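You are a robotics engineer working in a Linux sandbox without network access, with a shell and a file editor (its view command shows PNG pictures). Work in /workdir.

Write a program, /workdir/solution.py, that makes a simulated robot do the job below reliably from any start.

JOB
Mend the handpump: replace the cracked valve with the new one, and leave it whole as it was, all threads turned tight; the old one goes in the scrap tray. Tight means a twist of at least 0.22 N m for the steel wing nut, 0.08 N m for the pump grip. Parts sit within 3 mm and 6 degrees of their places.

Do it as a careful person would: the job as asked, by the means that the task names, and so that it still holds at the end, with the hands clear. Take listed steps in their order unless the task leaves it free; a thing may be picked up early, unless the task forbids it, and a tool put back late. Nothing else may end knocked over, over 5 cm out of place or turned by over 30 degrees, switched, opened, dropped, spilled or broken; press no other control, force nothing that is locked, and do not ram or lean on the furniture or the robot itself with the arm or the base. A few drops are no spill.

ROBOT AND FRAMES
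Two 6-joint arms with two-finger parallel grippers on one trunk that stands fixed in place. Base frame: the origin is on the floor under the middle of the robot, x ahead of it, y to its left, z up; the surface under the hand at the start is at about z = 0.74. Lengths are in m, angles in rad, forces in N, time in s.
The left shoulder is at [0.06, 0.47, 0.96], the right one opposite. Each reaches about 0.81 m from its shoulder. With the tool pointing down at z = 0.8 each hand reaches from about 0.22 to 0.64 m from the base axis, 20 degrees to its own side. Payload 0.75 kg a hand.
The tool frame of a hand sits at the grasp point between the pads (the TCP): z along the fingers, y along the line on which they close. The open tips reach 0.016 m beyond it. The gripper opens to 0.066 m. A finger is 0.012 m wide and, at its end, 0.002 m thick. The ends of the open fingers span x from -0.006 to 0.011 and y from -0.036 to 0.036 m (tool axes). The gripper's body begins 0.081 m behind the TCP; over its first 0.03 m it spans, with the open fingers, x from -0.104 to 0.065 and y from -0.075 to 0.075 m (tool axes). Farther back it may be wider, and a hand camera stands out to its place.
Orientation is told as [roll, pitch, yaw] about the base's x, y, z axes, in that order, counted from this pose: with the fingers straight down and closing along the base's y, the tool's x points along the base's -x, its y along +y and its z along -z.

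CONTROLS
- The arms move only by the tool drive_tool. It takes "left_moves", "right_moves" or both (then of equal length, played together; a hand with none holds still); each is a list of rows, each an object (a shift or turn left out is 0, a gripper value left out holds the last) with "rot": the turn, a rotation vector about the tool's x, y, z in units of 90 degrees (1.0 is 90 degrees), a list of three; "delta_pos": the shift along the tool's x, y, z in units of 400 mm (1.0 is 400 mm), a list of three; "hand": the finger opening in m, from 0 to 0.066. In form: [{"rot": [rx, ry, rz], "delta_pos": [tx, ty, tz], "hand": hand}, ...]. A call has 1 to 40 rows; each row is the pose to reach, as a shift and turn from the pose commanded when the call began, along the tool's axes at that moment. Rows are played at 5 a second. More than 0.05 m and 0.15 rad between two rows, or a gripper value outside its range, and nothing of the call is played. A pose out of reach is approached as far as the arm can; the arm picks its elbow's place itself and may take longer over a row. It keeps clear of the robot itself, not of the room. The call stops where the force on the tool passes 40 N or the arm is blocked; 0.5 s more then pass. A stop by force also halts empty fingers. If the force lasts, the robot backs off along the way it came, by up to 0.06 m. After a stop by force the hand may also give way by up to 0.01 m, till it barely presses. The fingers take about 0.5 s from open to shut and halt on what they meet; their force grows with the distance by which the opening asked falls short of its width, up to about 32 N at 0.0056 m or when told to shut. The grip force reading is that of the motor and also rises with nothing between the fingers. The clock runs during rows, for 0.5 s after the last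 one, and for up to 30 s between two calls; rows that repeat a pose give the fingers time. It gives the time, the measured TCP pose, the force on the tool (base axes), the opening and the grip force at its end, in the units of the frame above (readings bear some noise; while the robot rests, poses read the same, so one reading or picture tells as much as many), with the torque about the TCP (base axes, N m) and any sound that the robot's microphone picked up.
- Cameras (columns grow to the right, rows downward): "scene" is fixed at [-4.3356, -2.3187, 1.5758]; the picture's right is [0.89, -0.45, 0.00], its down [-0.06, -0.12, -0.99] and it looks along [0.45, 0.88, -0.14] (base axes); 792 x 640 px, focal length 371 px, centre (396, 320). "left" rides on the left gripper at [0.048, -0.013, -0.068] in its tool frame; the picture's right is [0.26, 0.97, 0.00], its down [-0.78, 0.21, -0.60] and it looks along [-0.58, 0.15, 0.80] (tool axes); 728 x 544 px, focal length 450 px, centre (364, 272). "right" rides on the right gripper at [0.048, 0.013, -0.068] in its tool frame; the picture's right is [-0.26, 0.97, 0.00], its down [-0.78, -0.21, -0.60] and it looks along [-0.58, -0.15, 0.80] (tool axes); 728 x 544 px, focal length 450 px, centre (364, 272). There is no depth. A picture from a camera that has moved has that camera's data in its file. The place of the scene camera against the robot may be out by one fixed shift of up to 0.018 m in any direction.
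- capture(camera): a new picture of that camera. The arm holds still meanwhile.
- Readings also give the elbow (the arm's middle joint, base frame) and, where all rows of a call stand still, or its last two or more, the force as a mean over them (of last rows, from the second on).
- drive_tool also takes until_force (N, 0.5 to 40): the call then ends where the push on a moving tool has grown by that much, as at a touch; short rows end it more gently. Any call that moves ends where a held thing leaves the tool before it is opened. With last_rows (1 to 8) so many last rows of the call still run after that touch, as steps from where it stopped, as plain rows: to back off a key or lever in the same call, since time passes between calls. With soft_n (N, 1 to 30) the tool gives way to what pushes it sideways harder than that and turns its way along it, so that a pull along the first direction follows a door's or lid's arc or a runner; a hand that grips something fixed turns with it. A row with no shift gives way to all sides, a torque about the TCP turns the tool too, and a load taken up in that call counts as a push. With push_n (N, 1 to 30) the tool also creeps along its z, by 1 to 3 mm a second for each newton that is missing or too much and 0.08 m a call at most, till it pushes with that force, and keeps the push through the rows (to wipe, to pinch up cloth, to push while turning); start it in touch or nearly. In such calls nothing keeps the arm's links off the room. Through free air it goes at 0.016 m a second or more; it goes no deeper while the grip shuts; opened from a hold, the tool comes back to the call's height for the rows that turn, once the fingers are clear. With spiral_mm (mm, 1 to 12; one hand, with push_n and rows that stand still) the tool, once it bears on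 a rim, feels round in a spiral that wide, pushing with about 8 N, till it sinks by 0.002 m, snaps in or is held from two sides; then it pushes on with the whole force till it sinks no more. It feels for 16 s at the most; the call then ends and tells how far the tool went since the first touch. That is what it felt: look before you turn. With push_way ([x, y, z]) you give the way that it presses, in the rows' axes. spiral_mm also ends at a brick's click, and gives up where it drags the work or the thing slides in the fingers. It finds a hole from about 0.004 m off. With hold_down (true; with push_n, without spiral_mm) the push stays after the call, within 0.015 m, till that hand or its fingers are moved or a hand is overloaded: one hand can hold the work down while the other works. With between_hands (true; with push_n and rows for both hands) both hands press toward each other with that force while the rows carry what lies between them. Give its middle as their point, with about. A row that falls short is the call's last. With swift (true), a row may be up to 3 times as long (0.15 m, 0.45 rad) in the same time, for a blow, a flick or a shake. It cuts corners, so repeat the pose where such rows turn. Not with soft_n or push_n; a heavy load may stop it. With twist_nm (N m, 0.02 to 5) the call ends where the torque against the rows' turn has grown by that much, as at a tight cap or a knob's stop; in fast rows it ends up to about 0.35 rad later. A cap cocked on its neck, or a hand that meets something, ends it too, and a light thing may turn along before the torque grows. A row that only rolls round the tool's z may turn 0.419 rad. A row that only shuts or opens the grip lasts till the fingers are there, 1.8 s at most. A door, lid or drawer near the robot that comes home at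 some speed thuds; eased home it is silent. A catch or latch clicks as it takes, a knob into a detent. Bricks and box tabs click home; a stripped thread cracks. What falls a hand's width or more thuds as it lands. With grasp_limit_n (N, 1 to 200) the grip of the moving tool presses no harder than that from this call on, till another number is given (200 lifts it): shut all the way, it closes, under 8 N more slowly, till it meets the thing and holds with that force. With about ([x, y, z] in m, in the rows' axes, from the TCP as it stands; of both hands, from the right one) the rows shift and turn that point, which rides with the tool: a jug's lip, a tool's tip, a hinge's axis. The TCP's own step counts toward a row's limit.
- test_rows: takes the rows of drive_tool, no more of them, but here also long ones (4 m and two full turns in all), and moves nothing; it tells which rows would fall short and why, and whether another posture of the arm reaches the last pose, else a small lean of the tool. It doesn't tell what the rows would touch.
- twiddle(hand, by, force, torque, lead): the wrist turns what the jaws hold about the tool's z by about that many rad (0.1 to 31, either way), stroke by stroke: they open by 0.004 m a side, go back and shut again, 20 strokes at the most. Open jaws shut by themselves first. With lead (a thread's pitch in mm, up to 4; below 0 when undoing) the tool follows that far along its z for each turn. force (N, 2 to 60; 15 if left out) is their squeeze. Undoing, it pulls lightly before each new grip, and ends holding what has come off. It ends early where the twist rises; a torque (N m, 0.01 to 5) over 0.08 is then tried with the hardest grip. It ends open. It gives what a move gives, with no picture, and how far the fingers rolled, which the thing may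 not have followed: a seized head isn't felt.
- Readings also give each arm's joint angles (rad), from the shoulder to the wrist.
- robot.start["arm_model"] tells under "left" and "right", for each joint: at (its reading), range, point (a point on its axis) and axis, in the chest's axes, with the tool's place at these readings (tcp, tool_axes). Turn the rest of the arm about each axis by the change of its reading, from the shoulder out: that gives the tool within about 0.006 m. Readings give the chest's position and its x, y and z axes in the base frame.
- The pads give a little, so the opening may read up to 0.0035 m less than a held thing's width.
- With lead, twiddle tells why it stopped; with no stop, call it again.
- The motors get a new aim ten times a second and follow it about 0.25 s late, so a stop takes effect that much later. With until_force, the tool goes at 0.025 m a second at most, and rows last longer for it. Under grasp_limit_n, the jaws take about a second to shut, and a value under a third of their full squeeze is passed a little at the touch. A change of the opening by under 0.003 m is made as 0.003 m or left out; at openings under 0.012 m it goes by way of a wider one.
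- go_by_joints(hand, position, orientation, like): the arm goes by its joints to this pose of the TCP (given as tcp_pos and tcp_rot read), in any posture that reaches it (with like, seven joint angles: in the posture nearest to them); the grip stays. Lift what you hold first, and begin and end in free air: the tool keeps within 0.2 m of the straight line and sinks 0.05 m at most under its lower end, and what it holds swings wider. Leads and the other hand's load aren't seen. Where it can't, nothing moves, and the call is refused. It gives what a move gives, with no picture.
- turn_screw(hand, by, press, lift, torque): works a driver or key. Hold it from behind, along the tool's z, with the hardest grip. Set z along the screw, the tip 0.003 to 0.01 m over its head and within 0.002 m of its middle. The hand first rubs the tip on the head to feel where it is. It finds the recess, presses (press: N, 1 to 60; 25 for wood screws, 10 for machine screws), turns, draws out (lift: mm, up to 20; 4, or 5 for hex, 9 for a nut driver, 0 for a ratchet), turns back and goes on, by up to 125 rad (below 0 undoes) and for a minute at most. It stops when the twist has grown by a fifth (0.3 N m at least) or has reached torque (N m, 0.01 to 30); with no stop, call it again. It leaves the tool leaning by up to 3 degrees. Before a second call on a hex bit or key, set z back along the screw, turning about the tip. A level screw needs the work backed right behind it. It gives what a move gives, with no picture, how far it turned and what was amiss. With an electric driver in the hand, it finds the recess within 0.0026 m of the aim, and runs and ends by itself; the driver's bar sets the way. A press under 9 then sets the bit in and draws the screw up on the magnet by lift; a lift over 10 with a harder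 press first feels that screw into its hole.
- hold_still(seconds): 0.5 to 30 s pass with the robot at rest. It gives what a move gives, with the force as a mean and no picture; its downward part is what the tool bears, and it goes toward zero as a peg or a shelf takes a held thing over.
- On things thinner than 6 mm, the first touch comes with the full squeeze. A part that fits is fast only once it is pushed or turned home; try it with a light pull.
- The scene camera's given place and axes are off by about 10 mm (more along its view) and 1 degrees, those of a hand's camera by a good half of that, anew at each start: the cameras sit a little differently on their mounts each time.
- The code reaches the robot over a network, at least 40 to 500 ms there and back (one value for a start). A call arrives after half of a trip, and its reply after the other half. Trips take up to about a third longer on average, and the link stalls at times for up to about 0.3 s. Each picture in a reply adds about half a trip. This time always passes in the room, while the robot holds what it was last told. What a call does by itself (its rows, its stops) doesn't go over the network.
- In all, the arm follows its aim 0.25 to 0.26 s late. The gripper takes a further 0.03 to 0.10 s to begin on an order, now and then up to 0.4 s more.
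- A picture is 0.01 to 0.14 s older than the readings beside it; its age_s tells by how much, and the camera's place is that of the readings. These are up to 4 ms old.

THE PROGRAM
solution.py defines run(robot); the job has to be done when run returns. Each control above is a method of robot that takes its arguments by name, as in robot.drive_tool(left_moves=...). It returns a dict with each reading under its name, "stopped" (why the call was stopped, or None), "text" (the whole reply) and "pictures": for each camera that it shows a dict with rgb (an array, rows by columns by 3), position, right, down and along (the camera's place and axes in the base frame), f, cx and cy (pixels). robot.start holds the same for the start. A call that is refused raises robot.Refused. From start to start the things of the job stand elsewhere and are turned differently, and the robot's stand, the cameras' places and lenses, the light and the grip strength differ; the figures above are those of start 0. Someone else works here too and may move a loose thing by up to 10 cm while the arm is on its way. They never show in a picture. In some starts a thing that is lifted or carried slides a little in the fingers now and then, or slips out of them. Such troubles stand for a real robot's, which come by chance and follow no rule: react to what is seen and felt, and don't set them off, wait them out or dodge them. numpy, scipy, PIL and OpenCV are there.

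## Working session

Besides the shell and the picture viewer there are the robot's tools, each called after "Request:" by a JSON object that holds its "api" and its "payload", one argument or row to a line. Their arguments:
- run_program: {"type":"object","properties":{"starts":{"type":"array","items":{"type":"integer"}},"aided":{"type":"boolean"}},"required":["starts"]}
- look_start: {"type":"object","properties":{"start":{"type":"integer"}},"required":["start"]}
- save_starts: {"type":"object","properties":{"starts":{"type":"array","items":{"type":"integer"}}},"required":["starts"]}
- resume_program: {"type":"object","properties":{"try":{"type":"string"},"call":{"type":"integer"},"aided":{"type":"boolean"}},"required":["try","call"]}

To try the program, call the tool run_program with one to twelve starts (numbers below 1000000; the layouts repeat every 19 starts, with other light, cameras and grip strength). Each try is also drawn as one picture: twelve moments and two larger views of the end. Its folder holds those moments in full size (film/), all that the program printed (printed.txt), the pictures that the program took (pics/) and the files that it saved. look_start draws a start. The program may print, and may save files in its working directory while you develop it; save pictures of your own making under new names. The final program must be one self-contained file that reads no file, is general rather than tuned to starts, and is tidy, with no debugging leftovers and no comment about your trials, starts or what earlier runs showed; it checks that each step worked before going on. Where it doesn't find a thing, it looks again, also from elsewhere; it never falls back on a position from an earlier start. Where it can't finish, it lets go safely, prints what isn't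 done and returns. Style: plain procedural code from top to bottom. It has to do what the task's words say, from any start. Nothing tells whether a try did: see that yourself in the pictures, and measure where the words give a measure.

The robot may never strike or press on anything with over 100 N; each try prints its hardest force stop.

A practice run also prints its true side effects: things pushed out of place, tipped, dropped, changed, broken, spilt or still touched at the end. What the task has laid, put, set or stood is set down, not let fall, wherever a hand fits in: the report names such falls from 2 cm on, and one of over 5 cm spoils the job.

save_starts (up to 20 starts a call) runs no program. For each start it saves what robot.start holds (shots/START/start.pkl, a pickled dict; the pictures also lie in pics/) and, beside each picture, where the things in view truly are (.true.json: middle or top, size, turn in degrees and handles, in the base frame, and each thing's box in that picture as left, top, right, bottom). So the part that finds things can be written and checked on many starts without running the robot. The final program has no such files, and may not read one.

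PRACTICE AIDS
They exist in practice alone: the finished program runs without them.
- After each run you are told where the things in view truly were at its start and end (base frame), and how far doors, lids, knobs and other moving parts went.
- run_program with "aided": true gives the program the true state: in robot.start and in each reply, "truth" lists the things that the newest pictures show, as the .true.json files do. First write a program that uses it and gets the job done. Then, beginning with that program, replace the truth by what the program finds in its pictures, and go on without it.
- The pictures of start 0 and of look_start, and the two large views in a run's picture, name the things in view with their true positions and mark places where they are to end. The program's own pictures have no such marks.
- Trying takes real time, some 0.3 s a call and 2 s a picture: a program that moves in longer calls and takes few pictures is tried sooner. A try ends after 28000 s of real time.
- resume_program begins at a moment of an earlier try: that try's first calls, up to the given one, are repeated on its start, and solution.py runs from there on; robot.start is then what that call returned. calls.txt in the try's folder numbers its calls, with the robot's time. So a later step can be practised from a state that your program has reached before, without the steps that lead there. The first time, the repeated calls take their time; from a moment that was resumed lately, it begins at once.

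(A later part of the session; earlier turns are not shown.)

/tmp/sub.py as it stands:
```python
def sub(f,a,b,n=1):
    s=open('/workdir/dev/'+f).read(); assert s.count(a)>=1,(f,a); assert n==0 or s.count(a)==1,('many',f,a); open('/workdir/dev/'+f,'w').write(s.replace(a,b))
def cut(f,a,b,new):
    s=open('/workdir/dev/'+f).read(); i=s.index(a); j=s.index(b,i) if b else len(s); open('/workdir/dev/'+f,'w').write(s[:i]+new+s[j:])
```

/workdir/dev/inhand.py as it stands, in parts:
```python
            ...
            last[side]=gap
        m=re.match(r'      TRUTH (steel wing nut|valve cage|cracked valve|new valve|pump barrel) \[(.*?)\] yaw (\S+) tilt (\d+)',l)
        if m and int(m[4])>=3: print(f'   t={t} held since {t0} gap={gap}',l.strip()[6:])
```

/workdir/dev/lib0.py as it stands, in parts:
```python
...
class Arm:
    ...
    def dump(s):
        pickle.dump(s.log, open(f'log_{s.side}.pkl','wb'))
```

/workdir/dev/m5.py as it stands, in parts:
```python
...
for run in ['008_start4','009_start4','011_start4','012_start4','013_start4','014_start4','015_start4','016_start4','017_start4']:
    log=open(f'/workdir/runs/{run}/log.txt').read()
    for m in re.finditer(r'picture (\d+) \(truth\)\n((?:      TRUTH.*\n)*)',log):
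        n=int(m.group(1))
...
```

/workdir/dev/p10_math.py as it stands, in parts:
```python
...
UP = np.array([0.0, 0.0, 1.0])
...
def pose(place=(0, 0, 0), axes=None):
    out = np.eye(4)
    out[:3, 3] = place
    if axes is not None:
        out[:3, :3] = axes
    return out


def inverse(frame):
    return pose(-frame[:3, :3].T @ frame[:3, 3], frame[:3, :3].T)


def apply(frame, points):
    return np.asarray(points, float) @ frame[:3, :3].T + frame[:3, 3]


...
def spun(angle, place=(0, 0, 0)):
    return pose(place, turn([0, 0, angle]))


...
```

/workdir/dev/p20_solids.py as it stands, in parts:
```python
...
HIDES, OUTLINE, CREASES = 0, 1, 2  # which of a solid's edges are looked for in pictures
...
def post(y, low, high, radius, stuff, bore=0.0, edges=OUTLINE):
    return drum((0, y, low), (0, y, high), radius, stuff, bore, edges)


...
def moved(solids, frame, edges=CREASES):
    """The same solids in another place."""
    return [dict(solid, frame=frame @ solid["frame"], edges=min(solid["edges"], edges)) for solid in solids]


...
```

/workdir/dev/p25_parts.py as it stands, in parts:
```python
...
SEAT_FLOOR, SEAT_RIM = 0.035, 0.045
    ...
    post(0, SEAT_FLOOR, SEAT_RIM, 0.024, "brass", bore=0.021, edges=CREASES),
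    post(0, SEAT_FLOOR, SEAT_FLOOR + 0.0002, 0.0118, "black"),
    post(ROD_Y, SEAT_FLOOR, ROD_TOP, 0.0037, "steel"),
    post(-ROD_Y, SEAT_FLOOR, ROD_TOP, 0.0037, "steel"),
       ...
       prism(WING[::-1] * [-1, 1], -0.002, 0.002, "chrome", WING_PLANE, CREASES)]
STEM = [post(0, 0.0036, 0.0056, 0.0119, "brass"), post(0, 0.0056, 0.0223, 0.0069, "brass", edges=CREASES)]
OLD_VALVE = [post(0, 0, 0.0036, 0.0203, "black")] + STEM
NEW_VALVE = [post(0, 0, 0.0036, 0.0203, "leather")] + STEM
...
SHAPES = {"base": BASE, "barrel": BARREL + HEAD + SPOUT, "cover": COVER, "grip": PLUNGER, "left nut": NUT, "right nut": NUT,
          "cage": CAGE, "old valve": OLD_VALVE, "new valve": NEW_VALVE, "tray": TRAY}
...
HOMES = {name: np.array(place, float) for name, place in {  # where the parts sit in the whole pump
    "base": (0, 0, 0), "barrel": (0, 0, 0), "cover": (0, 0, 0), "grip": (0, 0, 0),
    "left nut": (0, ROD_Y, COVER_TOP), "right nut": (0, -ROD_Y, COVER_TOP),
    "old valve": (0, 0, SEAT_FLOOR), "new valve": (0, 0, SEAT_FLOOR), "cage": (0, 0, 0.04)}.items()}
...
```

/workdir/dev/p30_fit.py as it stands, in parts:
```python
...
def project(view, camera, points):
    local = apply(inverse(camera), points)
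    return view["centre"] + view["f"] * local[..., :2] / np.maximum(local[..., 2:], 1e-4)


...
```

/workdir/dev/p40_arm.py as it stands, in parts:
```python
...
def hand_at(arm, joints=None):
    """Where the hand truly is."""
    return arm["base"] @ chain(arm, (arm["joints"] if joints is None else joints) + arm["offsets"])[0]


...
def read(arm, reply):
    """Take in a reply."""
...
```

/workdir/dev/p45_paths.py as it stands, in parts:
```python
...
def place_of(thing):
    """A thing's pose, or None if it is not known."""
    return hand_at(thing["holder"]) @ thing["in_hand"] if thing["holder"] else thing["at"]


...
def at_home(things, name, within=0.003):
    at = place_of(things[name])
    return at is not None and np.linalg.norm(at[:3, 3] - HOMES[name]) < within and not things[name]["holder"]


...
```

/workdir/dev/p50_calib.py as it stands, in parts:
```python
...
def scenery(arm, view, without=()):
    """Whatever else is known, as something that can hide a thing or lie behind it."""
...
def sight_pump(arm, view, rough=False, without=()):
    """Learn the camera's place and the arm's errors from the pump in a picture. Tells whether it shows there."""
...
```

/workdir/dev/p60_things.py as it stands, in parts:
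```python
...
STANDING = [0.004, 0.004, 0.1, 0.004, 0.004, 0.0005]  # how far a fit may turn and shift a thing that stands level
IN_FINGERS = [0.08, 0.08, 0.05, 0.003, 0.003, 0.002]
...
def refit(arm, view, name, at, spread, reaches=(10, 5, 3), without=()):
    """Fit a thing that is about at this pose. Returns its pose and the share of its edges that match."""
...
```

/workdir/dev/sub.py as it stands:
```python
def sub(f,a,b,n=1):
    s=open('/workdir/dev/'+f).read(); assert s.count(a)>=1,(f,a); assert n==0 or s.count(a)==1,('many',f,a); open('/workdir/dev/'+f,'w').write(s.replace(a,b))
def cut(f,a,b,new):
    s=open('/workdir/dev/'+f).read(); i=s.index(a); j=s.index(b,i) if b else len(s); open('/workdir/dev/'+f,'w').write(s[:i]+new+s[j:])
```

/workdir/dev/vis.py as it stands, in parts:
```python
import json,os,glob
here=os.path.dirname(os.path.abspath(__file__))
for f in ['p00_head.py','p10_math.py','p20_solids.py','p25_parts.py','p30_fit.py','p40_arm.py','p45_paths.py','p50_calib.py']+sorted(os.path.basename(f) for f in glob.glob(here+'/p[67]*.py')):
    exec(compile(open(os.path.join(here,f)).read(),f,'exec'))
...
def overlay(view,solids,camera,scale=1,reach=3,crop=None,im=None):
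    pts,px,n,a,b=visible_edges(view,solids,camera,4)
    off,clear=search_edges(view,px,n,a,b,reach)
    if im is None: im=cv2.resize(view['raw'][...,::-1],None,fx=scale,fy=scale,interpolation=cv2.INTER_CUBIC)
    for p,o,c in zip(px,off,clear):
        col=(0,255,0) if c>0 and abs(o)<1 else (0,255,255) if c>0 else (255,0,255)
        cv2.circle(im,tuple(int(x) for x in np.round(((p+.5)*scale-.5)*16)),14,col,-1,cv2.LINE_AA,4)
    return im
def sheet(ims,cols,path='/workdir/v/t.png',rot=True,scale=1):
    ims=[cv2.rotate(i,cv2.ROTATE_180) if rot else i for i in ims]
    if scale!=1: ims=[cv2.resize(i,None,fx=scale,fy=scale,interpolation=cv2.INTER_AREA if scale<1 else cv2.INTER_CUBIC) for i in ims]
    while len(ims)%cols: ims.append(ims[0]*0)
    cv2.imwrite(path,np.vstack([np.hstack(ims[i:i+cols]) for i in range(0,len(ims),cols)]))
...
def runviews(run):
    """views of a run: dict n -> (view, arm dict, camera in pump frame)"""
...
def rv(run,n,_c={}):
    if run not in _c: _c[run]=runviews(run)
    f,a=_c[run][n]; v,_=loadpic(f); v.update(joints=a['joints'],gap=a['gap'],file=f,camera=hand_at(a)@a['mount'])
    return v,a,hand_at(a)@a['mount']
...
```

```bash
cd /workdir/runs; cut -c1-150 033_start0/log.txt | sed 's/np.float64//' | paste - - - - - | sed 's/the arm would meet the robot.s body/BODY/g' | cut -c1-250
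```

```text
0 0 0.01 0.1 0.76 ((0.23), "BODY")	0 0 0.01 0.1 0.8 ((0.19), "BODY")	0 0 0.01 0.1 0.84 ((0.18), "BODY")	0 0 0.01 0.1 0.88 every row is in reach	0 0 0.01 0.1 0.92 every row is in reach
0 0 0.01 0.25 0.76 ((0.23), "BODY")	0 0 0.01 0.25 0.8 ((0.19), "BODY")	0 0 0.01 0.25 0.84 ((0.18), "BODY")	0 0 0.01 0.25 0.88 every row is in reach	0 0 0.01 0.25 0.92 every row is in reach
0 0 0.01 -0.0 0.76 ((0.23), "BODY")	0 0 0.01 -0.0 0.8 ((0.19), "BODY")	0 0 0.01 -0.0 0.84 ((0.18), "BODY")	0 0 0.01 -0.0 0.88 every row is in reach	0 0 0.01 -0.0 0.92 every row is in reach
0 0 0.062 0.1 0.76 ((0.23), "BODY")	0 0 0.062 0.1 0.8 ((0.19), "BODY")	0 0 0.062 0.1 0.84 ((0.18), "BODY")	0 0 0.062 0.1 0.88 every row is in reach	0 0 0.062 0.1 0.92 every row is in reach
0 0 0.062 0.25 0.76 ((0.23), "BODY")	0 0 0.062 0.25 0.8 ((0.19), "BODY")	0 0 0.062 0.25 0.84 ((0.18), "BODY")	0 0 0.062 0.25 0.88 every row is in reach	0 0 0.062 0.25 0.92 every row is in reach
0 0 0.062 -0.0 0.76 ((0.23), "BODY")	0 0 0.062 -0.0 0.8 ((0.19), "BODY")	0 0 0.062 -0.0 0.84 ((0.18), "BODY")	0 0 0.062 -0.0 0.88 every row is in reach	0 0 0.062 -0.0 0.92 every row is in reach
-90 0 0.01 0.1 0.76 ((0.25), "BODY")	-90 0 0.01 0.1 0.8 ((0.23), "BODY")	-90 0 0.01 0.1 0.84 ((0.21), "BODY")	-90 0 0.01 0.1 0.88 every row is in reach	-90 0 0.01 0.1 0.92 every row is in reach
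-90 0 0.01 0.25 0.76 ((0.24), "BODY")	-90 0 0.01 0.25 0.8 ((0.23), "BODY")	-90 0 0.01 0.25 0.84 ((0.21), "BODY")	-90 0 0.01 0.25 0.88 every row is in reach	-90 0 0.01 0.25 0.92 every row is in reach
-90 0 0.01 -0.0 0.76 ((0.24), "BODY")	-90 0 0.01 -0.0 0.8 ((0.23), "BODY")	-90 0 0.01 -0.0 0.84 ((0.21), "BODY")	-90 0 0.01 -0.0 0.88 every row is in reach	-90 0 0.01 -0.0 0.92 every row is in reach
-90 0 0.062 0.1 0.76 ((0.25), "BODY")	-90 0 0.062 0.1 0.8 ((0.23), "BODY")	-90 0 0.062 0.1 0.84 ((0.21), "BODY")	-90 0 0.062 0.1 0.88 every row is in reach	-90 0 0.062 0.1 0.92 every row is in reach
-90 0 0.062 0.25 0.76 ((0.24), "BODY")	-90 0 0.062 0.25 0.8 ((0.23), "BODY")	-90 0 0.062 0.25 0.84 ((0.21), "BODY")	-90 0 0.062 0.25 0.88 every row is in reach	-90 0 0.062 0.25 0.92 every row is in reach
-90 0 0.062 -0.0 0.76 ((0.24), "BODY")	-90 0 0.062 -0.0 0.8 ((0.23), "BODY")	-90 0 0.062 -0.0 0.84 ((0.21), "BODY")	-90 0 0.062 -0.0 0.88 every row is in reach	-90 0 0.062 -0.0 0.92 every row is in reach
-150 30 0.062 0.1 0.76 ((0.2), "BODY")	-150 30 0.062 0.1 0.8 ((0.2), "BODY")	-150 30 0.062 0.1 0.84 ((0.2), "BODY")	-150 30 0.062 0.1 0.88 every row is in reach	-150 30 0.062 0.1 0.92 every row is in reach
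-150 30 0.062 0.25 0.76 ((0.2), "BODY")	-150 30 0.062 0.25 0.8 ((0.2), "BODY")	-150 30 0.062 0.25 0.84 ((0.2), "BODY")	-150 30 0.062 0.25 0.88 every row is in reach	-150 30 0.062 0.25 0.92 every row is in reach
-150 30 0.062 -0.0 0.76 ((0.2), "BODY")	-150 30 0.062 -0.0 0.8 ((0.2), "BODY")	-150 30 0.062 -0.0 0.84 ((0.2), "BODY")	-150 30 0.062 -0.0 0.88 every row is in reach	-150 30 0.062 -0.0 0.92 every row is in reach
-90 30 0.028 0.1 0.76 ((0.25), "BODY")	-90 30 0.028 0.1 0.8 ((0.23), "BODY")	-90 30 0.028 0.1 0.84 ((0.21), "BODY")	-90 30 0.028 0.1 0.88 every row is in reach	-90 30 0.028 0.1 0.92 every row is in reach
-90 30 0.028 0.25 0.76 ((0.25), "BODY")	-90 30 0.028 0.25 0.8 ((0.23), "BODY")	-90 30 0.028 0.25 0.84 ((0.21), "BODY")	-90 30 0.028 0.25 0.88 every row is in reach	-90 30 0.028 0.25 0.92 every row is in reach
-90 30 0.028 -0.0 0.76 ((0.25), "BODY")	-90 30 0.028 -0.0 0.8 ((0.23), "BODY")	-90 30 0.028 -0.0 0.84 ((0.21), "BODY")	-90 30 0.028 -0.0 0.88 every row is in reach	-90 30 0.028 -0.0 0.92 every row is in reach
```

```bash
cd /workdir/runs; f=026_start6/log.txt; a=$(grep -n "checkpoint 6" $f | cut -d: -f1); b=$(grep -n "checkpoint 7" $f | cut -d: -f1); sed -n "$a,${b}p" $f | grep -v "TRUTH \(pump\|spout\|steel\|leaf\|valve cage\|cracked\|scrap\)\|leg" | cut -c1-170 | head -50; echo; f=026_start16/log.txt; a=$(grep -n "checkpoint 10" $f | cut -d: -f1); sed -n "$a,\$p" $f | grep -v "TRUTH \(pump\|spout\|leaf\|valve cage\|cracked\|scrap\|new\)\|leg" | cut -c1-170 | head -30
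```

```text
===== checkpoint 6 t=554.3
##### put in the new valve
   . l t=565.1 n=31 p=[  69.51 -152.88   74.01] gap=27.6 F=[ 0.7 -0.8  1.2] T=[ 0.04  0.   -0.01] lag=[-0.36 -0.96  0.52 -0.37 -0.7   0.44]  
picture 44 left t=565.1
      TRUTH new valve [0.567, -0.004, 0.751] yaw -68.0 tilt 0 [0.74, 0.763]
refit new valve 0.71 122 0.11 [  77.48 -154.14    0.22] yaw 2.3 moved [0.62 0.43 0.22] [ 0.03 -0.07  2.36]
   . l t=567.7 n=5 p=[  69.6  -151.78   36.49] gap=27.6 F=[-4.   3.6  2.3] T=[0.06 0.03 0.03] lag=[-0.31 -0.84 -0.56 -0.62 -0.57  0.77]  
   . l t=569.6 n=5 p=[  68.46 -149.67   23.83] gap=27.6 F=[-2.7  2.2  1.9] T=[0.05 0.03 0.02] lag=[-0.26 -1.08  0.25 -1.02 -0.84  0.97]  
   . l t=571.1 n=2 p=[  70.14 -150.57   25.32] gap=0.0 F=[ 0.5 -0.4  1.4] T=[0.07 0.04 0.03] lag=[-0.26 -1.07  0.16  0.1  -0.21  0.21]  
   . l t=572.4 n=1 p=[  69.51 -149.95   24.4 ] gap=28.1 F=[-3.   2.8  1.8] T=[ 0.   -0.02 -0.03] lag=[-0.24 -1.09  0.19 -0.43 -0.47  0.18]  
   . l t=574.3 n=5 p=[  69.55 -152.6    72.11] gap=28.1 F=[ 5.  -6.1 -1.9] T=[-0.02 -0.04  0.01] lag=[ 0.23 -2.79  0.57 -0.2  -0.42 -0.37]  
   . l t=579.0 n=13 p=[ -1.43 -62.61 150.29] gap=66.0 F=[ 4.4 -5.4 -0.5] T=[ 0.   -0.05  0.01] lag=[-0.28 -2.13 -0.32  0.3   0.53 -0.66]  
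picture 45 left t=579.0
      TRUTH new valve [0.582, -0.009, 0.751] yaw -59.0 tilt 0 [0.74, 0.763]
refit new valve 0.22 22 0.03 [  78.56 -151.31   -0.01] yaw 2.3 moved [ 1.09  2.83 -0.01] [-0.  0. -0.]
likely [(0.43, array([ 0.09, -0.31])), (0.4, array([ 0.09, -0.28])), (0.4, array([ 0.11, -0.25])), (0.4, array([ 0.16, -0.24]))]
refit new valve 0.06 4 0.17 [  90.04 -307.14    0.  ] yaw 2.3 moved [-0.35 -0.2   0.  ] [ 0. -0. -0.]
refit new valve 0.08 6 0.17 [  89.29 -280.49    0.04] yaw 2.3 moved [ 1.05 -1.52  0.04] [-0.  0. -0.]
refit new valve 0.35 11 0.0 [ 113.   -252.47    0.05] yaw 2.3 moved [ 1.09 -1.48  0.05] [ 0.  0. -0.]
refit new valve 0.58 19 0.13 [ 165.12 -236.89    0.04] yaw 2.3 moved [3.71 1.19 0.04] [ 0. -0. -0.]
   . l t=587.7 n=17 p=[ -68.48 -159.58  128.96] gap=66.0 F=[ 1.1 -0.5  0.4] T=[ 0.02  0.03 -0.01] lag=[ 0.22 -0.76  0.21 -0.44 -0.12  0.61]  
picture 46 left t=587.7
      TRUTH new valve [0.582, -0.009, 0.751] yaw -59.0 tilt 0 [0.74, 0.763]
likely [(0.77, array([ 0.09, -0.16])), (0.35, array([ 0.11, -0.17])), (0.33, array([ 0.17, -0.1 ])), (0.32, array([ 0.16, -0.22]))]
refit new valve 0.89 130 0.06 [  92.24 -158.83   -0.03] yaw 0.0 moved [ 1.81 -0.36 -0.03] [ 0.01 -0.01  0.03]
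   . l t=597.5 n=24 p=[-198.17  324.9   363.7 ] gap=66.0 F=[ 3.3 -0.4  1.4] T=[-0.03  0.06  0.06] lag=[-0.57 -0.52 -0.13  0.11 -0.14 -0.63]  
   . r t=603.5 n=24 p=[  85.06 -161.91   73.81] gap=27.6 F=[-2.8 -3.8  1.6] T=[-0.03  0.06  0.01] lag=[ 0.14 -0.87 -0.42 -0.43 -0.73  0.24]  
picture 47 right t=603.5
      TRUTH new valve [0.582, -0.009, 0.751] yaw -59.0 tilt 0 [0.74, 0.763]
refit new valve 0.75 98 0.01 [  91.22 -159.18    0.17] yaw 0.5 moved [-1.02 -0.35  0.17] [ 0.02 -0.05  0.44]
   . r t=606.1 n=5 p=[  85.44 -164.71   37.2 ] gap=27.6 F=[-4.5 -3.3  2.2] T=[ 0.    0.02 -0.02] lag=[-0.24 -0.63 -0.93 -0.29 -0.31  0.28]  
   . r t=608.2 n=5 p=[  84.45 -164.04   27.95] gap=27.6 F=[-3.5 -3.1  1.4] T=[ 0.01 -0.01 -0.02] lag=[ 0.29 -0.62 -0.83 -0.11 -0.32  0.16]  
   . r t=609.7 n=2 p=[  84.42 -163.81   27.21] gap=12.7 F=[-4.8 -5.3  1.3] T=[ 0.06 -0.01 -0.06] lag=[ 0.27 -0.76 -0.65 -0.08 -0.43  0.19]  
   . r t=611.7 n=5 p=[  84.5  -164.34   57.13] gap=12.7 F=[ 5.6  6.2 -2.6] T=[ 0.04 -0.06 -0.01] lag=[-0.3  -2.44 -0.07 -0.09 -0.2   0.03]  
   . r t=616.3 n=12 p=[-191.45 -148.61   71.98] gap=12.7 F=[0.6 0.3 1. ] T=[-0.03  0.02  0.01] lag=[ 0.11 -0.56 -0.06 -0.23 -0.07 -0.01]  
picture 48 right t=616.3
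      TRUTH new valve [0.307, 0.005, 0.795] yaw -70.0 tilt 0 [0.783, 0.806]
refit new valve 0.73 286 0.08 [-184.32 -144.53   44.04] yaw -10.0 moved [ 0.05  0.14 -0.46] [-0.1   0.56  0.  ]
refit new valve 0.72 278 0.08 [-184.18 -144.48   43.98] yaw -10.0 moved [-5.4  -2.99 -3.39] [-7.12 12.87 -0.02]
refit new valve 0.73 285 0.08 [-184.41 -144.56   44.07] yaw -10.0 moved [6.   3.55 0.76] [  6.95 -11.8   -0.04]
   . r t=619.6 n=5 p=[-190.9  -150.03   34.71] gap=12.7 F=[-0.8 -3.4  1.7] T=[-0.02  0.02  0.01] lag=[ 0.26 -0.58 -0.79 -0.71 -0.02  0.41]  
   . r t=621.3 n=4 p=[-190.22 -149.28   28.51] gap=12.7 F=[-1.2 -3.3  3.2] T=[-0.01  0.08  0.02] lag=[-0.34 -0.31 -0.87 -0.67  0.03  0.57]  
   . r t=623.0 n=2 p=[-188.92 -148.21   28.3 ] gap=27.8 F=[-1.7 -2.   2.6] T=[-0.04 -0.04 -0.06] lag=[-0.15 -0.45 -0.81  0.39  0.36 -0.28]  
   . r t=624.9 n=5 p=[-188.76 -148.23   72.57] gap=27.8 F=[-0.6  2.3 -2.9] T=[0.08 0.04 0.05] lag=[-0.23 -1.93 -0.   -0.29  0.3  -0.05]  
picture 49 right t=624.9
      TRUTH new valve [0.31, 0.005, 0.751] yaw -70.0 tilt 0 [0.74, 0.763]
refit new valve 0.76 107 0.01 [-181.87 -143.58    0.97] yaw -9.8 moved [0.88 1.45 0.97] [0.04 0.01 0.04]
   . r t=633.2 n=30 p=[-194.68 -624.4   362.54] gap=27.8 F=[2.2 0.4 2. ] T=[ 0.03  0.09 -0.06] lag=[-0.59 -0.66  0.08  0.15 -0.4  -0.34]  
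   . l t=639.3 n=24 p=[-180.93 -146.07   72.12] gap=28.1 F=[-2.2  5.5  1.2] T=[ 0.07 -0.02 -0.03] lag=[ 0.21 -0.58 -1.09 -0.06  0.04  0.13]  
picture 50 left t=639.3

===== checkpoint 10 t=936.2
##### screw on the right wing nut
   . l t=944.6 n=19 p=[-192.29   28.11   68.59] gap=30.6 F=[ 1.4 -0.5  1.2] T=[0.03 0.02 0.01] lag=[ 0.38 -0.12  0.17 -0.8  -0.31  0.96]  
picture 74 left t=944.6
      TRUTH steel wing nut [0.267, 0.193, 0.751] yaw 170.0 tilt 0 [0.74, 0.762]
refit right nut 0.03 6 0.27 [-192.56   28.58   -0.03] yaw -99.9 moved [-2.87 -0.06 -0.03] [-0.    0.    0.05]
likely [(0.32, array([-0.2 ,  0.08])), (0.32, array([-0.2 ,  0.05])), (0.31, array([-0.18,  0.09])), (0.31, array([-0.18,  0.08]))]
refit right nut 0.08 18 0.27 [-194.04   81.22   -0.01] yaw 0.0 moved [ 0.94 -1.48 -0.01] [-0.   -0.    0.01]
refit right nut 0.09 20 0.27 [-194.01   46.79   -0.  ] yaw 0.0 moved [ 0.97 -0.94 -0.  ] [-0.   -0.    0.03]
refit right nut 0.05 11 0.26 [-180.95   90.48    0.03] yaw 35.4 moved [1.31 0.36 0.03] [ 0.    0.   -0.64]
refit right nut 0.04 7 0.27 [-181.72   78.27    0.01] yaw 61.0 moved [ 1.6  -0.19  0.01] [ 0.   -0.    1.03]
   . l t=954.5 n=12 p=[-248.23   60.32  181.53] gap=65.6 F=[ 0.3 -1.  -1.6] T=[ 0.   -0.02  0.04] lag=[-0.08 -1.61 -0.55  0.18  0.13 -0.24]  
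picture 75 left t=954.5
      TRUTH steel wing nut [0.254, 0.216, 0.751] yaw 169.0 tilt 0 [0.74, 0.762]
refit right nut 0.04 6 0.25 [-188.42   29.35    0.01] yaw -100.0 moved [1.26 0.71 0.01] [-0.    0.   -0.02]
likely [(0.7, array([-0.23,  0.12])), (0.61, array([-0.24,  0.12])), (0.6, array([-0.31, -0.01])), (0.59, array([-0.31, -0.03]))]
refit right nut 0.9 103 0.19 [-236.11  116.41   -0.07] yaw 78.1 moved [-1.11 -0.7  -0.07] [ 0.01 -0.    6.09]
   . l t=981.3 n=28 p=[-231.78  114.19   66.6 ] gap=30.6 F=[ 0.2 -0.6  1.4] T=[0.04 0.   0.02] lag=[-0.28 -0.43  0.31  0.11  0.05 -0.47]  
picture 76 left t=981.3
      TRUTH steel wing nut [0.254, 0.216, 0.751] yaw 169.0 tilt 0 [0.74, 0.762]
refit right nut 0.94 127 0.2 [-236.92  116.55   -0.11] yaw 79.2 moved [-0.82  0.15 -0.11] [-0.03 -0.    1.11]
   . l t=983.7 n=5 p=[-233.33  115.71   28.24] gap=30.6 F=[-0.4 -0.6  1.2] T=[0.04 0.   0.  ] lag=[-0.2  -0.66  0.3   0.1  -0.06 -0.1 ]  
   . l t=985.2 n=4 p=[-234.    115.6    23.18] gap=30.6 F=[-0.5  1.1  2.1] T=[ 0.02 -0.02 -0.01] lag=[ 0.34 -0.42  0.38  0.16 -0.42 -0.13]  
   . l t=986.6 n=2 p=[-233.96  114.66   22.78] gap=16.7 F=[-0.3  0.1  1.4] T=[ 0.08  0.03 -0.01] lag=[ 0.32 -0.45  0.37 -0.08 -0.17 -0.11]  
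   . l t=988.3 n=5 p=[-231.45  116.15   50.54] gap=16.7 F=[ 0.5 -0.7 -3.5] T=[-0.06 -0.04 -0.05] lag=[ 0.05 -1.92 -0.17 -0.11 -0.14  0.45]  
   . l t=1003.9 n=38 p=[  1.52 -57.16 210.22] gap=16.7 F=[-5.1  4.6 -0.7] T=[ 0.07 -0.01  0.06] lag=[ 0.29 -1.24  0.33 -0.39 -0.96  0.37]  
picture 77 left t=1003.9
      TRUTH steel wing nut [0.493, 0.042, 0.939] yaw -20.0 tilt 0 [0.928, 0.949]
sight 0.67 188 off [-0.93  0.83 -0.61] 0.51
refit right nut 0.91 154 0.08 [  4.19 -57.9  187.42] yaw -110.1 moved [-0.43  0.87  0.19] [ 0.14 -0.85 -0.16]
```

```bash
cd /workdir/runs; for s in 0 1 3 4 5 6 8 12 16; do echo == $s; f=026_start$s/log.txt; a=$(grep -n "checkpoint 5" $f | cut -d: -f1); sed -n "$a,\$p" $f | grep "^picture\|refit old\|TRUTH cracked" | cut -c1-130 | head -4; done
```

```text
== 0
picture 36 left t=426.8
      TRUTH cracked valve [0.49, 0.1, 0.786] yaw -90.0 tilt 0 [0.775, 0.798]
refit old valve 0.46 99 0.05 [ 0.03 -0.06 35.1 ] yaw 0.0 moved [ 0.03 -0.06  0.1 ] [-0.66 -0.32 -0.  ]
refit old valve 0.6 168 0.11 [-1.17  1.25 46.35] yaw 0.2 moved [0.27 1.25 6.89] [ -2.07 -12.64   0.51]
== 1
picture 37 left t=458.8
      TRUTH cracked valve [0.49, 0.1, 0.786] yaw -90.0 tilt 0 [0.775, 0.798]
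refit old valve 0.45 94 0.05 [ 0.11  0.2  35.25] yaw 0.0 moved [0.11 0.2  0.25] [-0.5 -0.3  0. ]
refit old valve 0.42 110 0.05 [-1.9   0.65 40.1 ] yaw 0.1 moved [-0.46  0.65  0.65] [ 2.2   3.05 -0.53]
== 3
picture 36 left t=420.8
      TRUTH cracked valve [0.49, 0.15, 0.786] yaw -90.0 tilt 0 [0.775, 0.798]
refit old valve 0.45 113 0.03 [ 0.15  0.2  35.33] yaw 0.0 moved [0.15 0.2  0.33] [-0.81 -0.57 -0.  ]
refit old valve 0.51 154 0.07 [-1.79  1.07 46.93] yaw 0.3 moved [-0.35  1.07  7.48] [ 1.99 -6.46 -0.08]
== 4
picture 38 left t=472.7
      TRUTH cracked valve [0.49, 0.3, 0.786] yaw -90.0 tilt 0 [0.775, 0.798]
refit old valve 0.51 130 0.03 [ 0.6   0.04 35.28] yaw -0.0 moved [0.6  0.04 0.28] [-0.49  0.89 -0.  ]
refit old valve 0.41 96 0.06 [-3.06  0.19 41.05] yaw -0.4 moved [-1.62  0.19  1.59] [ 5.73 -7.76 -1.48]
== 5
picture 37 left t=428.4
      TRUTH cracked valve [0.49, 0.2, 0.786] yaw -90.0 tilt 0 [0.775, 0.798]
refit old valve 0.47 102 0.08 [ 0.14  0.25 35.37] yaw 0.0 moved [0.14 0.25 0.37] [-0.63 -0.53 -0.  ]
refit old valve 0.46 110 0.08 [-1.66  0.83 38.8 ] yaw -0.0 moved [-0.22  0.83 -0.66] [ 4.38  2.48 -1.24]
== 6
picture 37 left t=468.6
      TRUTH cracked valve [0.49, 0.15, 0.786] yaw -90.0 tilt 0 [0.775, 0.798]
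refit old valve 0.45 101 0.04 [ 0.15  0.16 35.48] yaw 0.0 moved [0.15 0.16 0.48] [-0.49 -0.41 -0.  ]
refit old valve 0.66 191 0.14 [-1.45  0.9  47.33] yaw -0.0 moved [-0.01  0.9   7.87] [  1.04 -10.4   -0.21]
== 8
picture 37 left t=434.5
      TRUTH cracked valve [0.49, 0.15, 0.786] yaw -90.0 tilt 0 [0.775, 0.798]
refit old valve 0.47 104 0.09 [ 0.27  0.29 35.15] yaw 0.0 moved [0.27 0.29 0.15] [-0.49 -0.52 -0.  ]
refit old valve 0.64 183 0.1 [-1.66  0.94 47.6 ] yaw 0.1 moved [-0.22  0.94  8.15] [  0.26 -10.06   0.07]
== 12
picture 38 left t=450.2
      TRUTH cracked valve [0.49, 0.1, 0.786] yaw -90.0 tilt 0 [0.775, 0.798]
refit old valve 0.45 105 0.05 [ 0.07  0.18 35.16] yaw 0.0 moved [0.07 0.18 0.16] [-0.63 -0.43 -0.  ]
refit old valve 0.64 188 0.08 [-1.34  1.29 47.11] yaw -1.3 moved [0.1  1.29 7.65] [  0.01 -11.35  -1.32]
== 16
picture 36 left t=442.3
      TRUTH cracked valve [0.49, 0.1, 0.786] yaw -90.0 tilt 0 [0.775, 0.798]
refit old valve 0.42 93 0.05 [ 0.12  0.12 35.41] yaw 0.0 moved [0.12 0.12 0.41] [-0.73 -0.14 -0.  ]
refit old valve 0.64 184 0.09 [-1.32  1.26 47.6 ] yaw -0.5 moved [0.12 1.26 8.15] [  0.58 -10.98  -0.65]
```

```bash
cd /workdir; cat > /tmp/a.py <<'EOF'
exec(open('/workdir/dev/vis.py').read().replace('__file__','"/workdir/dev/vis.py"'))
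ims=[]
for run,n in (('026_start0',36),('026_start6',37),('026_start4',38)):
    v,a,cam=rv(run,n); T=a['things']
    sight_pump(a,v,without=['old valve']); cam=v['camera']
    sol=moved(OLD_VALVE,pose(HOMES['old valve']))+scenery(a,v,['old valve'])
    c=project(v,cam,HOMES['old valve']+.008*UP); S=2.6
    for im in (cv2.resize(v['raw'][...,::-1],None,fx=S,fy=S,interpolation=cv2.INTER_CUBIC),overlay(v,sol,cam,S)):
        im=cv2.copyMakeBorder(im,300,300,300,300,0); x,y=(c*S).astype(int)+300
        ims.append(im[y-280:y+280,x-280:x+280])
sheet(ims[::2]+ims[1::2],3)
EOF
python /tmp/a.py
```

```text
(no output)
```

View /workdir/v/t.png

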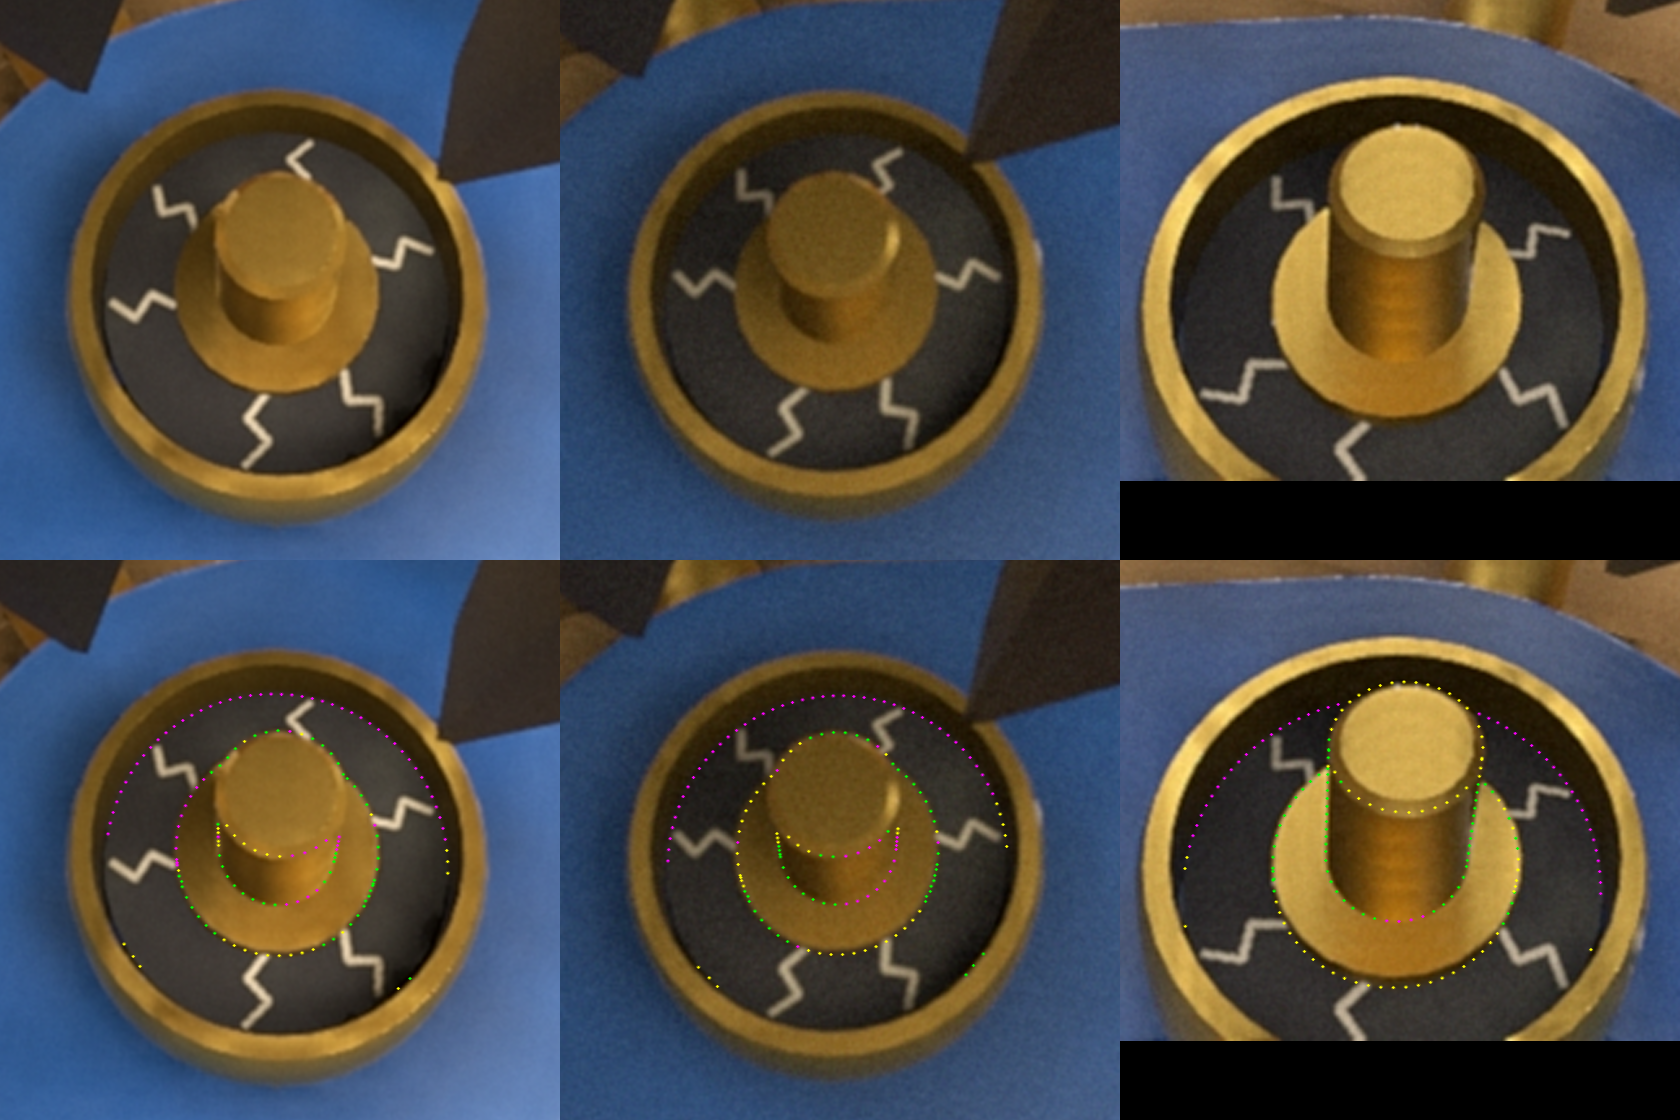

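```bash
cd /workdir/dev; cat > bench.py <<'EOF'
"""Collect recorded views with the true pose of the small parts (pump frame)."""
exec(open('/workdir/dev/vis.py').read().replace('__file__','"/workdir/dev/vis.py"'))
import re
NAMES={'cracked valve':'old valve','new valve':'new valve','valve cage':'cage','steel wing nut':'nut'}
def truths(run):
    out={}; n=0; py=None
    for l in open(f'/workdir/runs/{run}/log.txt'):
        m=re.match(r'picture (\d+)',l)
        if m: n=int(m[1]); out[n]=[]
        m=re.match(r'      TRUTH (.*?) \[(.*?)\] yaw (\S+) tilt (\d+) \[(.*?),',l)
        if m:
            c=np.array(eval(m[2]))
            if m[1]=='pump barrel' and py is None: py=c[1]
            if m[1] in NAMES: out[n].append((NAMES[m[1]],c,float(m[3]),int(m[4]),float(m[5])))
    return {n:[(k,spun(np.radians(y+90),[c[0]-.49,c[1]-py,f-.74]),t) for k,c,y,t,f in L] for n,L in out.items()}
def cases(names,runs=None):
    for run in runs or [f'026_start{s}' for s in (0,1,3,4,5,6,8,12,16)]:
        for n,L in truths(run).items():
            for k,at,t in L:
                if k in names and t<2:
                    yield run,n,k,at
EOF
cat > /tmp/a.py <<'EOF'
exec(open('/workdir/dev/bench.py').read())
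import sys
C=[]
for run,n,k,at in cases(['old valve','new valve']):
    f,a=rv.__defaults__[0].setdefault(run,runviews(run))[n] if run not in rv.__defaults__[0] else rv.__defaults__[0][run][n]
    cam=hand_at(a)@a['mount']; p=apply(inverse(cam),at[:3,3])
    if p[2]>.24 or abs(p[0]/p[2])>.65 or abs(p[1]/p[2])>.5: continue
    th=a['things'][k]
    if place_of(th) is None: continue
    where='hand' if th['holder'] else 'seat' if np.linalg.norm(at[:3,3]-HOMES[k])<.004 else 'tray' if at[2,3]>.002 else 'bench'
    if where=='seat' and at_home(a['things'],'cage'): continue
    if where=='seat' and a['things']['cage']['holder']: continue
    C.append((run,n,k,at,where))
pickle.dump(C,open('/tmp/C.pkl','wb')); print(len(C))
EOF
python /tmp/a.py; cat > /tmp/b.py <<'EOF'
exec(open('/workdir/dev/bench.py').read())
C=pickle.load(open('/tmp/C.pkl','rb')); R={}
for run,n,k,at,where in C:
    v,a,cam=rv(run,n)
    s0=0
    if where=='seat':
        sight_pump(a,v,without=[k])
    p,s=refit(a,v,k,at,STANDING if where in('bench','tray') else IN_FINGERS if where=='hand' else [0.02, 0.02, 0.01, 0.002, 0.002, 0.001])
    R.setdefault((k,where),[]).append((round(float(s),2),*((p-at)[:3,3]*1000)))
for k,L in R.items():
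    L=np.array(L); print(k,len(L),np.sort(L[:,0]).round(2),'err',L[:,1:].mean(0).round(1),L[:,1:].std(0).round(1))
EOF
time python /tmp/b.py
```

```text
120
('old valve', 'seat') 33 [0.   0.   0.   0.42 0.43 0.45 0.45 0.45 0.45 0.46 0.46 0.46 0.47 0.47 0.47 0.48 0.48 0.48 0.49 0.5  0.51 0.51 0.51 0.52 0.54 0.57 0.57 0.59 0.6  0.62 0.63 0.66 0.73] err [0.3 0.  0.3] [0.5 0.2 0.2]
('new valve', 'bench') 30 [0.   0.   0.   0.   0.   0.   0.   0.   0.   0.81 0.83 0.84 0.84 0.84 0.84 0.86 0.86 0.87 0.88 0.88 0.88 0.88 0.88 0.89 0.89 0.91 0.91 0.93 0.94 0.95] err [ 0.2 -0.3  0. ] [0.5 0.6 0.1]
('old valve', 'bench') 18 [0.75 0.77 0.78 0.79 0.79 0.81 0.83 0.86 0.87 0.88 0.89 0.89 0.89 0.9  0.9  0.9  0.92 0.93] err [-0.4  0.2  0.1] [0.6 0.6 0.2]
('old valve', 'hand') 9 [0.42 0.55 0.56 0.58 0.58 0.59 0.6  0.61 0.7 ] err [-0.7 -0.5 -0.2] [0.8 0.7 1. ]
('old valve', 'tray') 9 [0.46 0.52 0.53 0.53 0.58 0.6  0.67 0.76 0.76] err [-1.  -0.8  0. ] [1.2 0.8 0.1]
('new valve', 'hand') 11 [0.67 0.72 0.73 0.74 0.76 0.77 0.8  0.82 0.83 0.83 0.85] err [-0.4  0.   0.5] [0.4 0.3 0.6]
('new valve', 'seat') 10 [0.   0.   0.67 0.73 0.73 0.77 0.77 0.78 0.81 0.83] err [0.1 0.1 0.1] [0.3 0.4 0.2]
real	1m8.799s
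user	1m7.996s
sys	0m0.696s
```

```bash
cd /workdir/dev; python - <<'EOF'
from sub import *
sub('p25_parts.py','''STEM = [post(0, 0.0036, 0.0056, 0.0119, "brass"), post(0, 0.0056, 0.0223, 0.0069, "brass", edges=CREASES)]
''','''STEM = [post(0, 0.0036, 0.0052, 0.0118, "black", edges=HIDES), post(0, 0.0052, 0.0056, 0.0119, "brass"),
        post(0, 0.0056, 0.0216, 0.0069, "brass", edges=CREASES)]
''')
sub('p25_parts.py','''    post(0, SEAT_FLOOR, SEAT_FLOOR + 0.0002, 0.0118, "black"),
''','''    post(0, SEAT_FLOOR, SEAT_RIM - 0.0002, 0.0212, "black", bore=0.0208, edges=HIDES),  # its inner wall lies in shade
    post(0, SEAT_FLOOR, SEAT_FLOOR + 0.0002, 0.0118, "black"),
''')
EOF
python /tmp/b.py; cat > /tmp/a2.py <<'EOF'
exec(open('/workdir/dev/bench.py').read())
C=pickle.load(open('/tmp/C.pkl','rb'))
ims=[]
sel=[c for c in C if c[2]=='old valve' and c[4]=='hand'][:3]+[c for c in C if c[2]=='old valve' and c[4]=='tray'][:3]+[c for c in C if c[2]=='new valve' and c[4]=='hand'][:2]
for run,n,k,at,where in sel:
    v,a,cam=rv(run,n)
    at,s=refit(a,v,k,at,IN_FINGERS)
    sol=moved(SHAPES[k],at)+scenery(a,v,[k])
    c=project(v,cam,apply(at,.008*UP)); S=2
    im=cv2.copyMakeBorder(overlay(v,sol,cam,S),300,300,300,300,0); x,y=(c*S).astype(int)+300
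    ims.append(im[y-230:y+230,x-230:x+230]); print(run,n,s)
sheet(ims,4)
EOF
python /tmp/a2.py
```

```text
('old valve', 'seat') 33 [0.   0.   0.   0.69 0.72 0.72 0.73 0.75 0.78 0.78 0.78 0.78 0.79 0.79 0.81 0.82 0.82 0.83 0.84 0.88 0.88 0.88 0.89 0.89 0.9  0.9  0.91 0.91 0.92 0.92 0.93 0.93 0.95] err [-0.   0.   0.8] [0.1 0.3 0.3]
('new valve', 'bench') 30 [0.   0.   0.   0.   0.   0.   0.   0.   0.82 0.82 0.84 0.85 0.86 0.87 0.88 0.89 0.89 0.9  0.9  0.9  0.91 0.91 0.91 0.92 0.93 0.93 0.94 0.95 0.95 0.96] err [ 0.2 -0.3  0. ] [0.5 0.6 0.1]
('old valve', 'bench') 18 [0.88 0.88 0.88 0.88 0.88 0.89 0.9  0.9  0.9  0.91 0.92 0.92 0.92 0.93 0.93 0.93 0.93 0.96] err [-0.4  0.2  0.2] [0.6 0.6 0.2]
('old valve', 'hand') 9 [0.68 0.69 0.69 0.73 0.74 0.78 0.79 0.83 0.87] err [-0.6 -0.4 -0.1] [0.8 0.6 0.9]
('old valve', 'tray') 9 [0.5  0.62 0.74 0.77 0.78 0.81 0.81 0.81 0.82] err [-0.9 -0.8 -0. ] [1.3 0.8 0.2]
('new valve', 'hand') 11 [0.65 0.71 0.71 0.79 0.81 0.82 0.82 0.82 0.82 0.83 0.85] err [-0.4  0.1  0.6] [0.3 0.3 0.4]
('new valve', 'seat') 10 [0.   0.   0.53 0.72 0.77 0.84 0.87 0.89 0.89 0.9 ] err [0.  0.1 0.4] [0.3 0.4 0.2]
026_start0 41 0.6901709401709402
026_start1 42 0.6831395348837209
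026_start3 43 0.7312072892938497
026_start0 42 0.732484076433121
026_start1 43 0.8280373831775701
026_start3 44 0.8143564356435643
026_start0 44 0.7114967462039046
026_start1 46 0.8185840707964602
```

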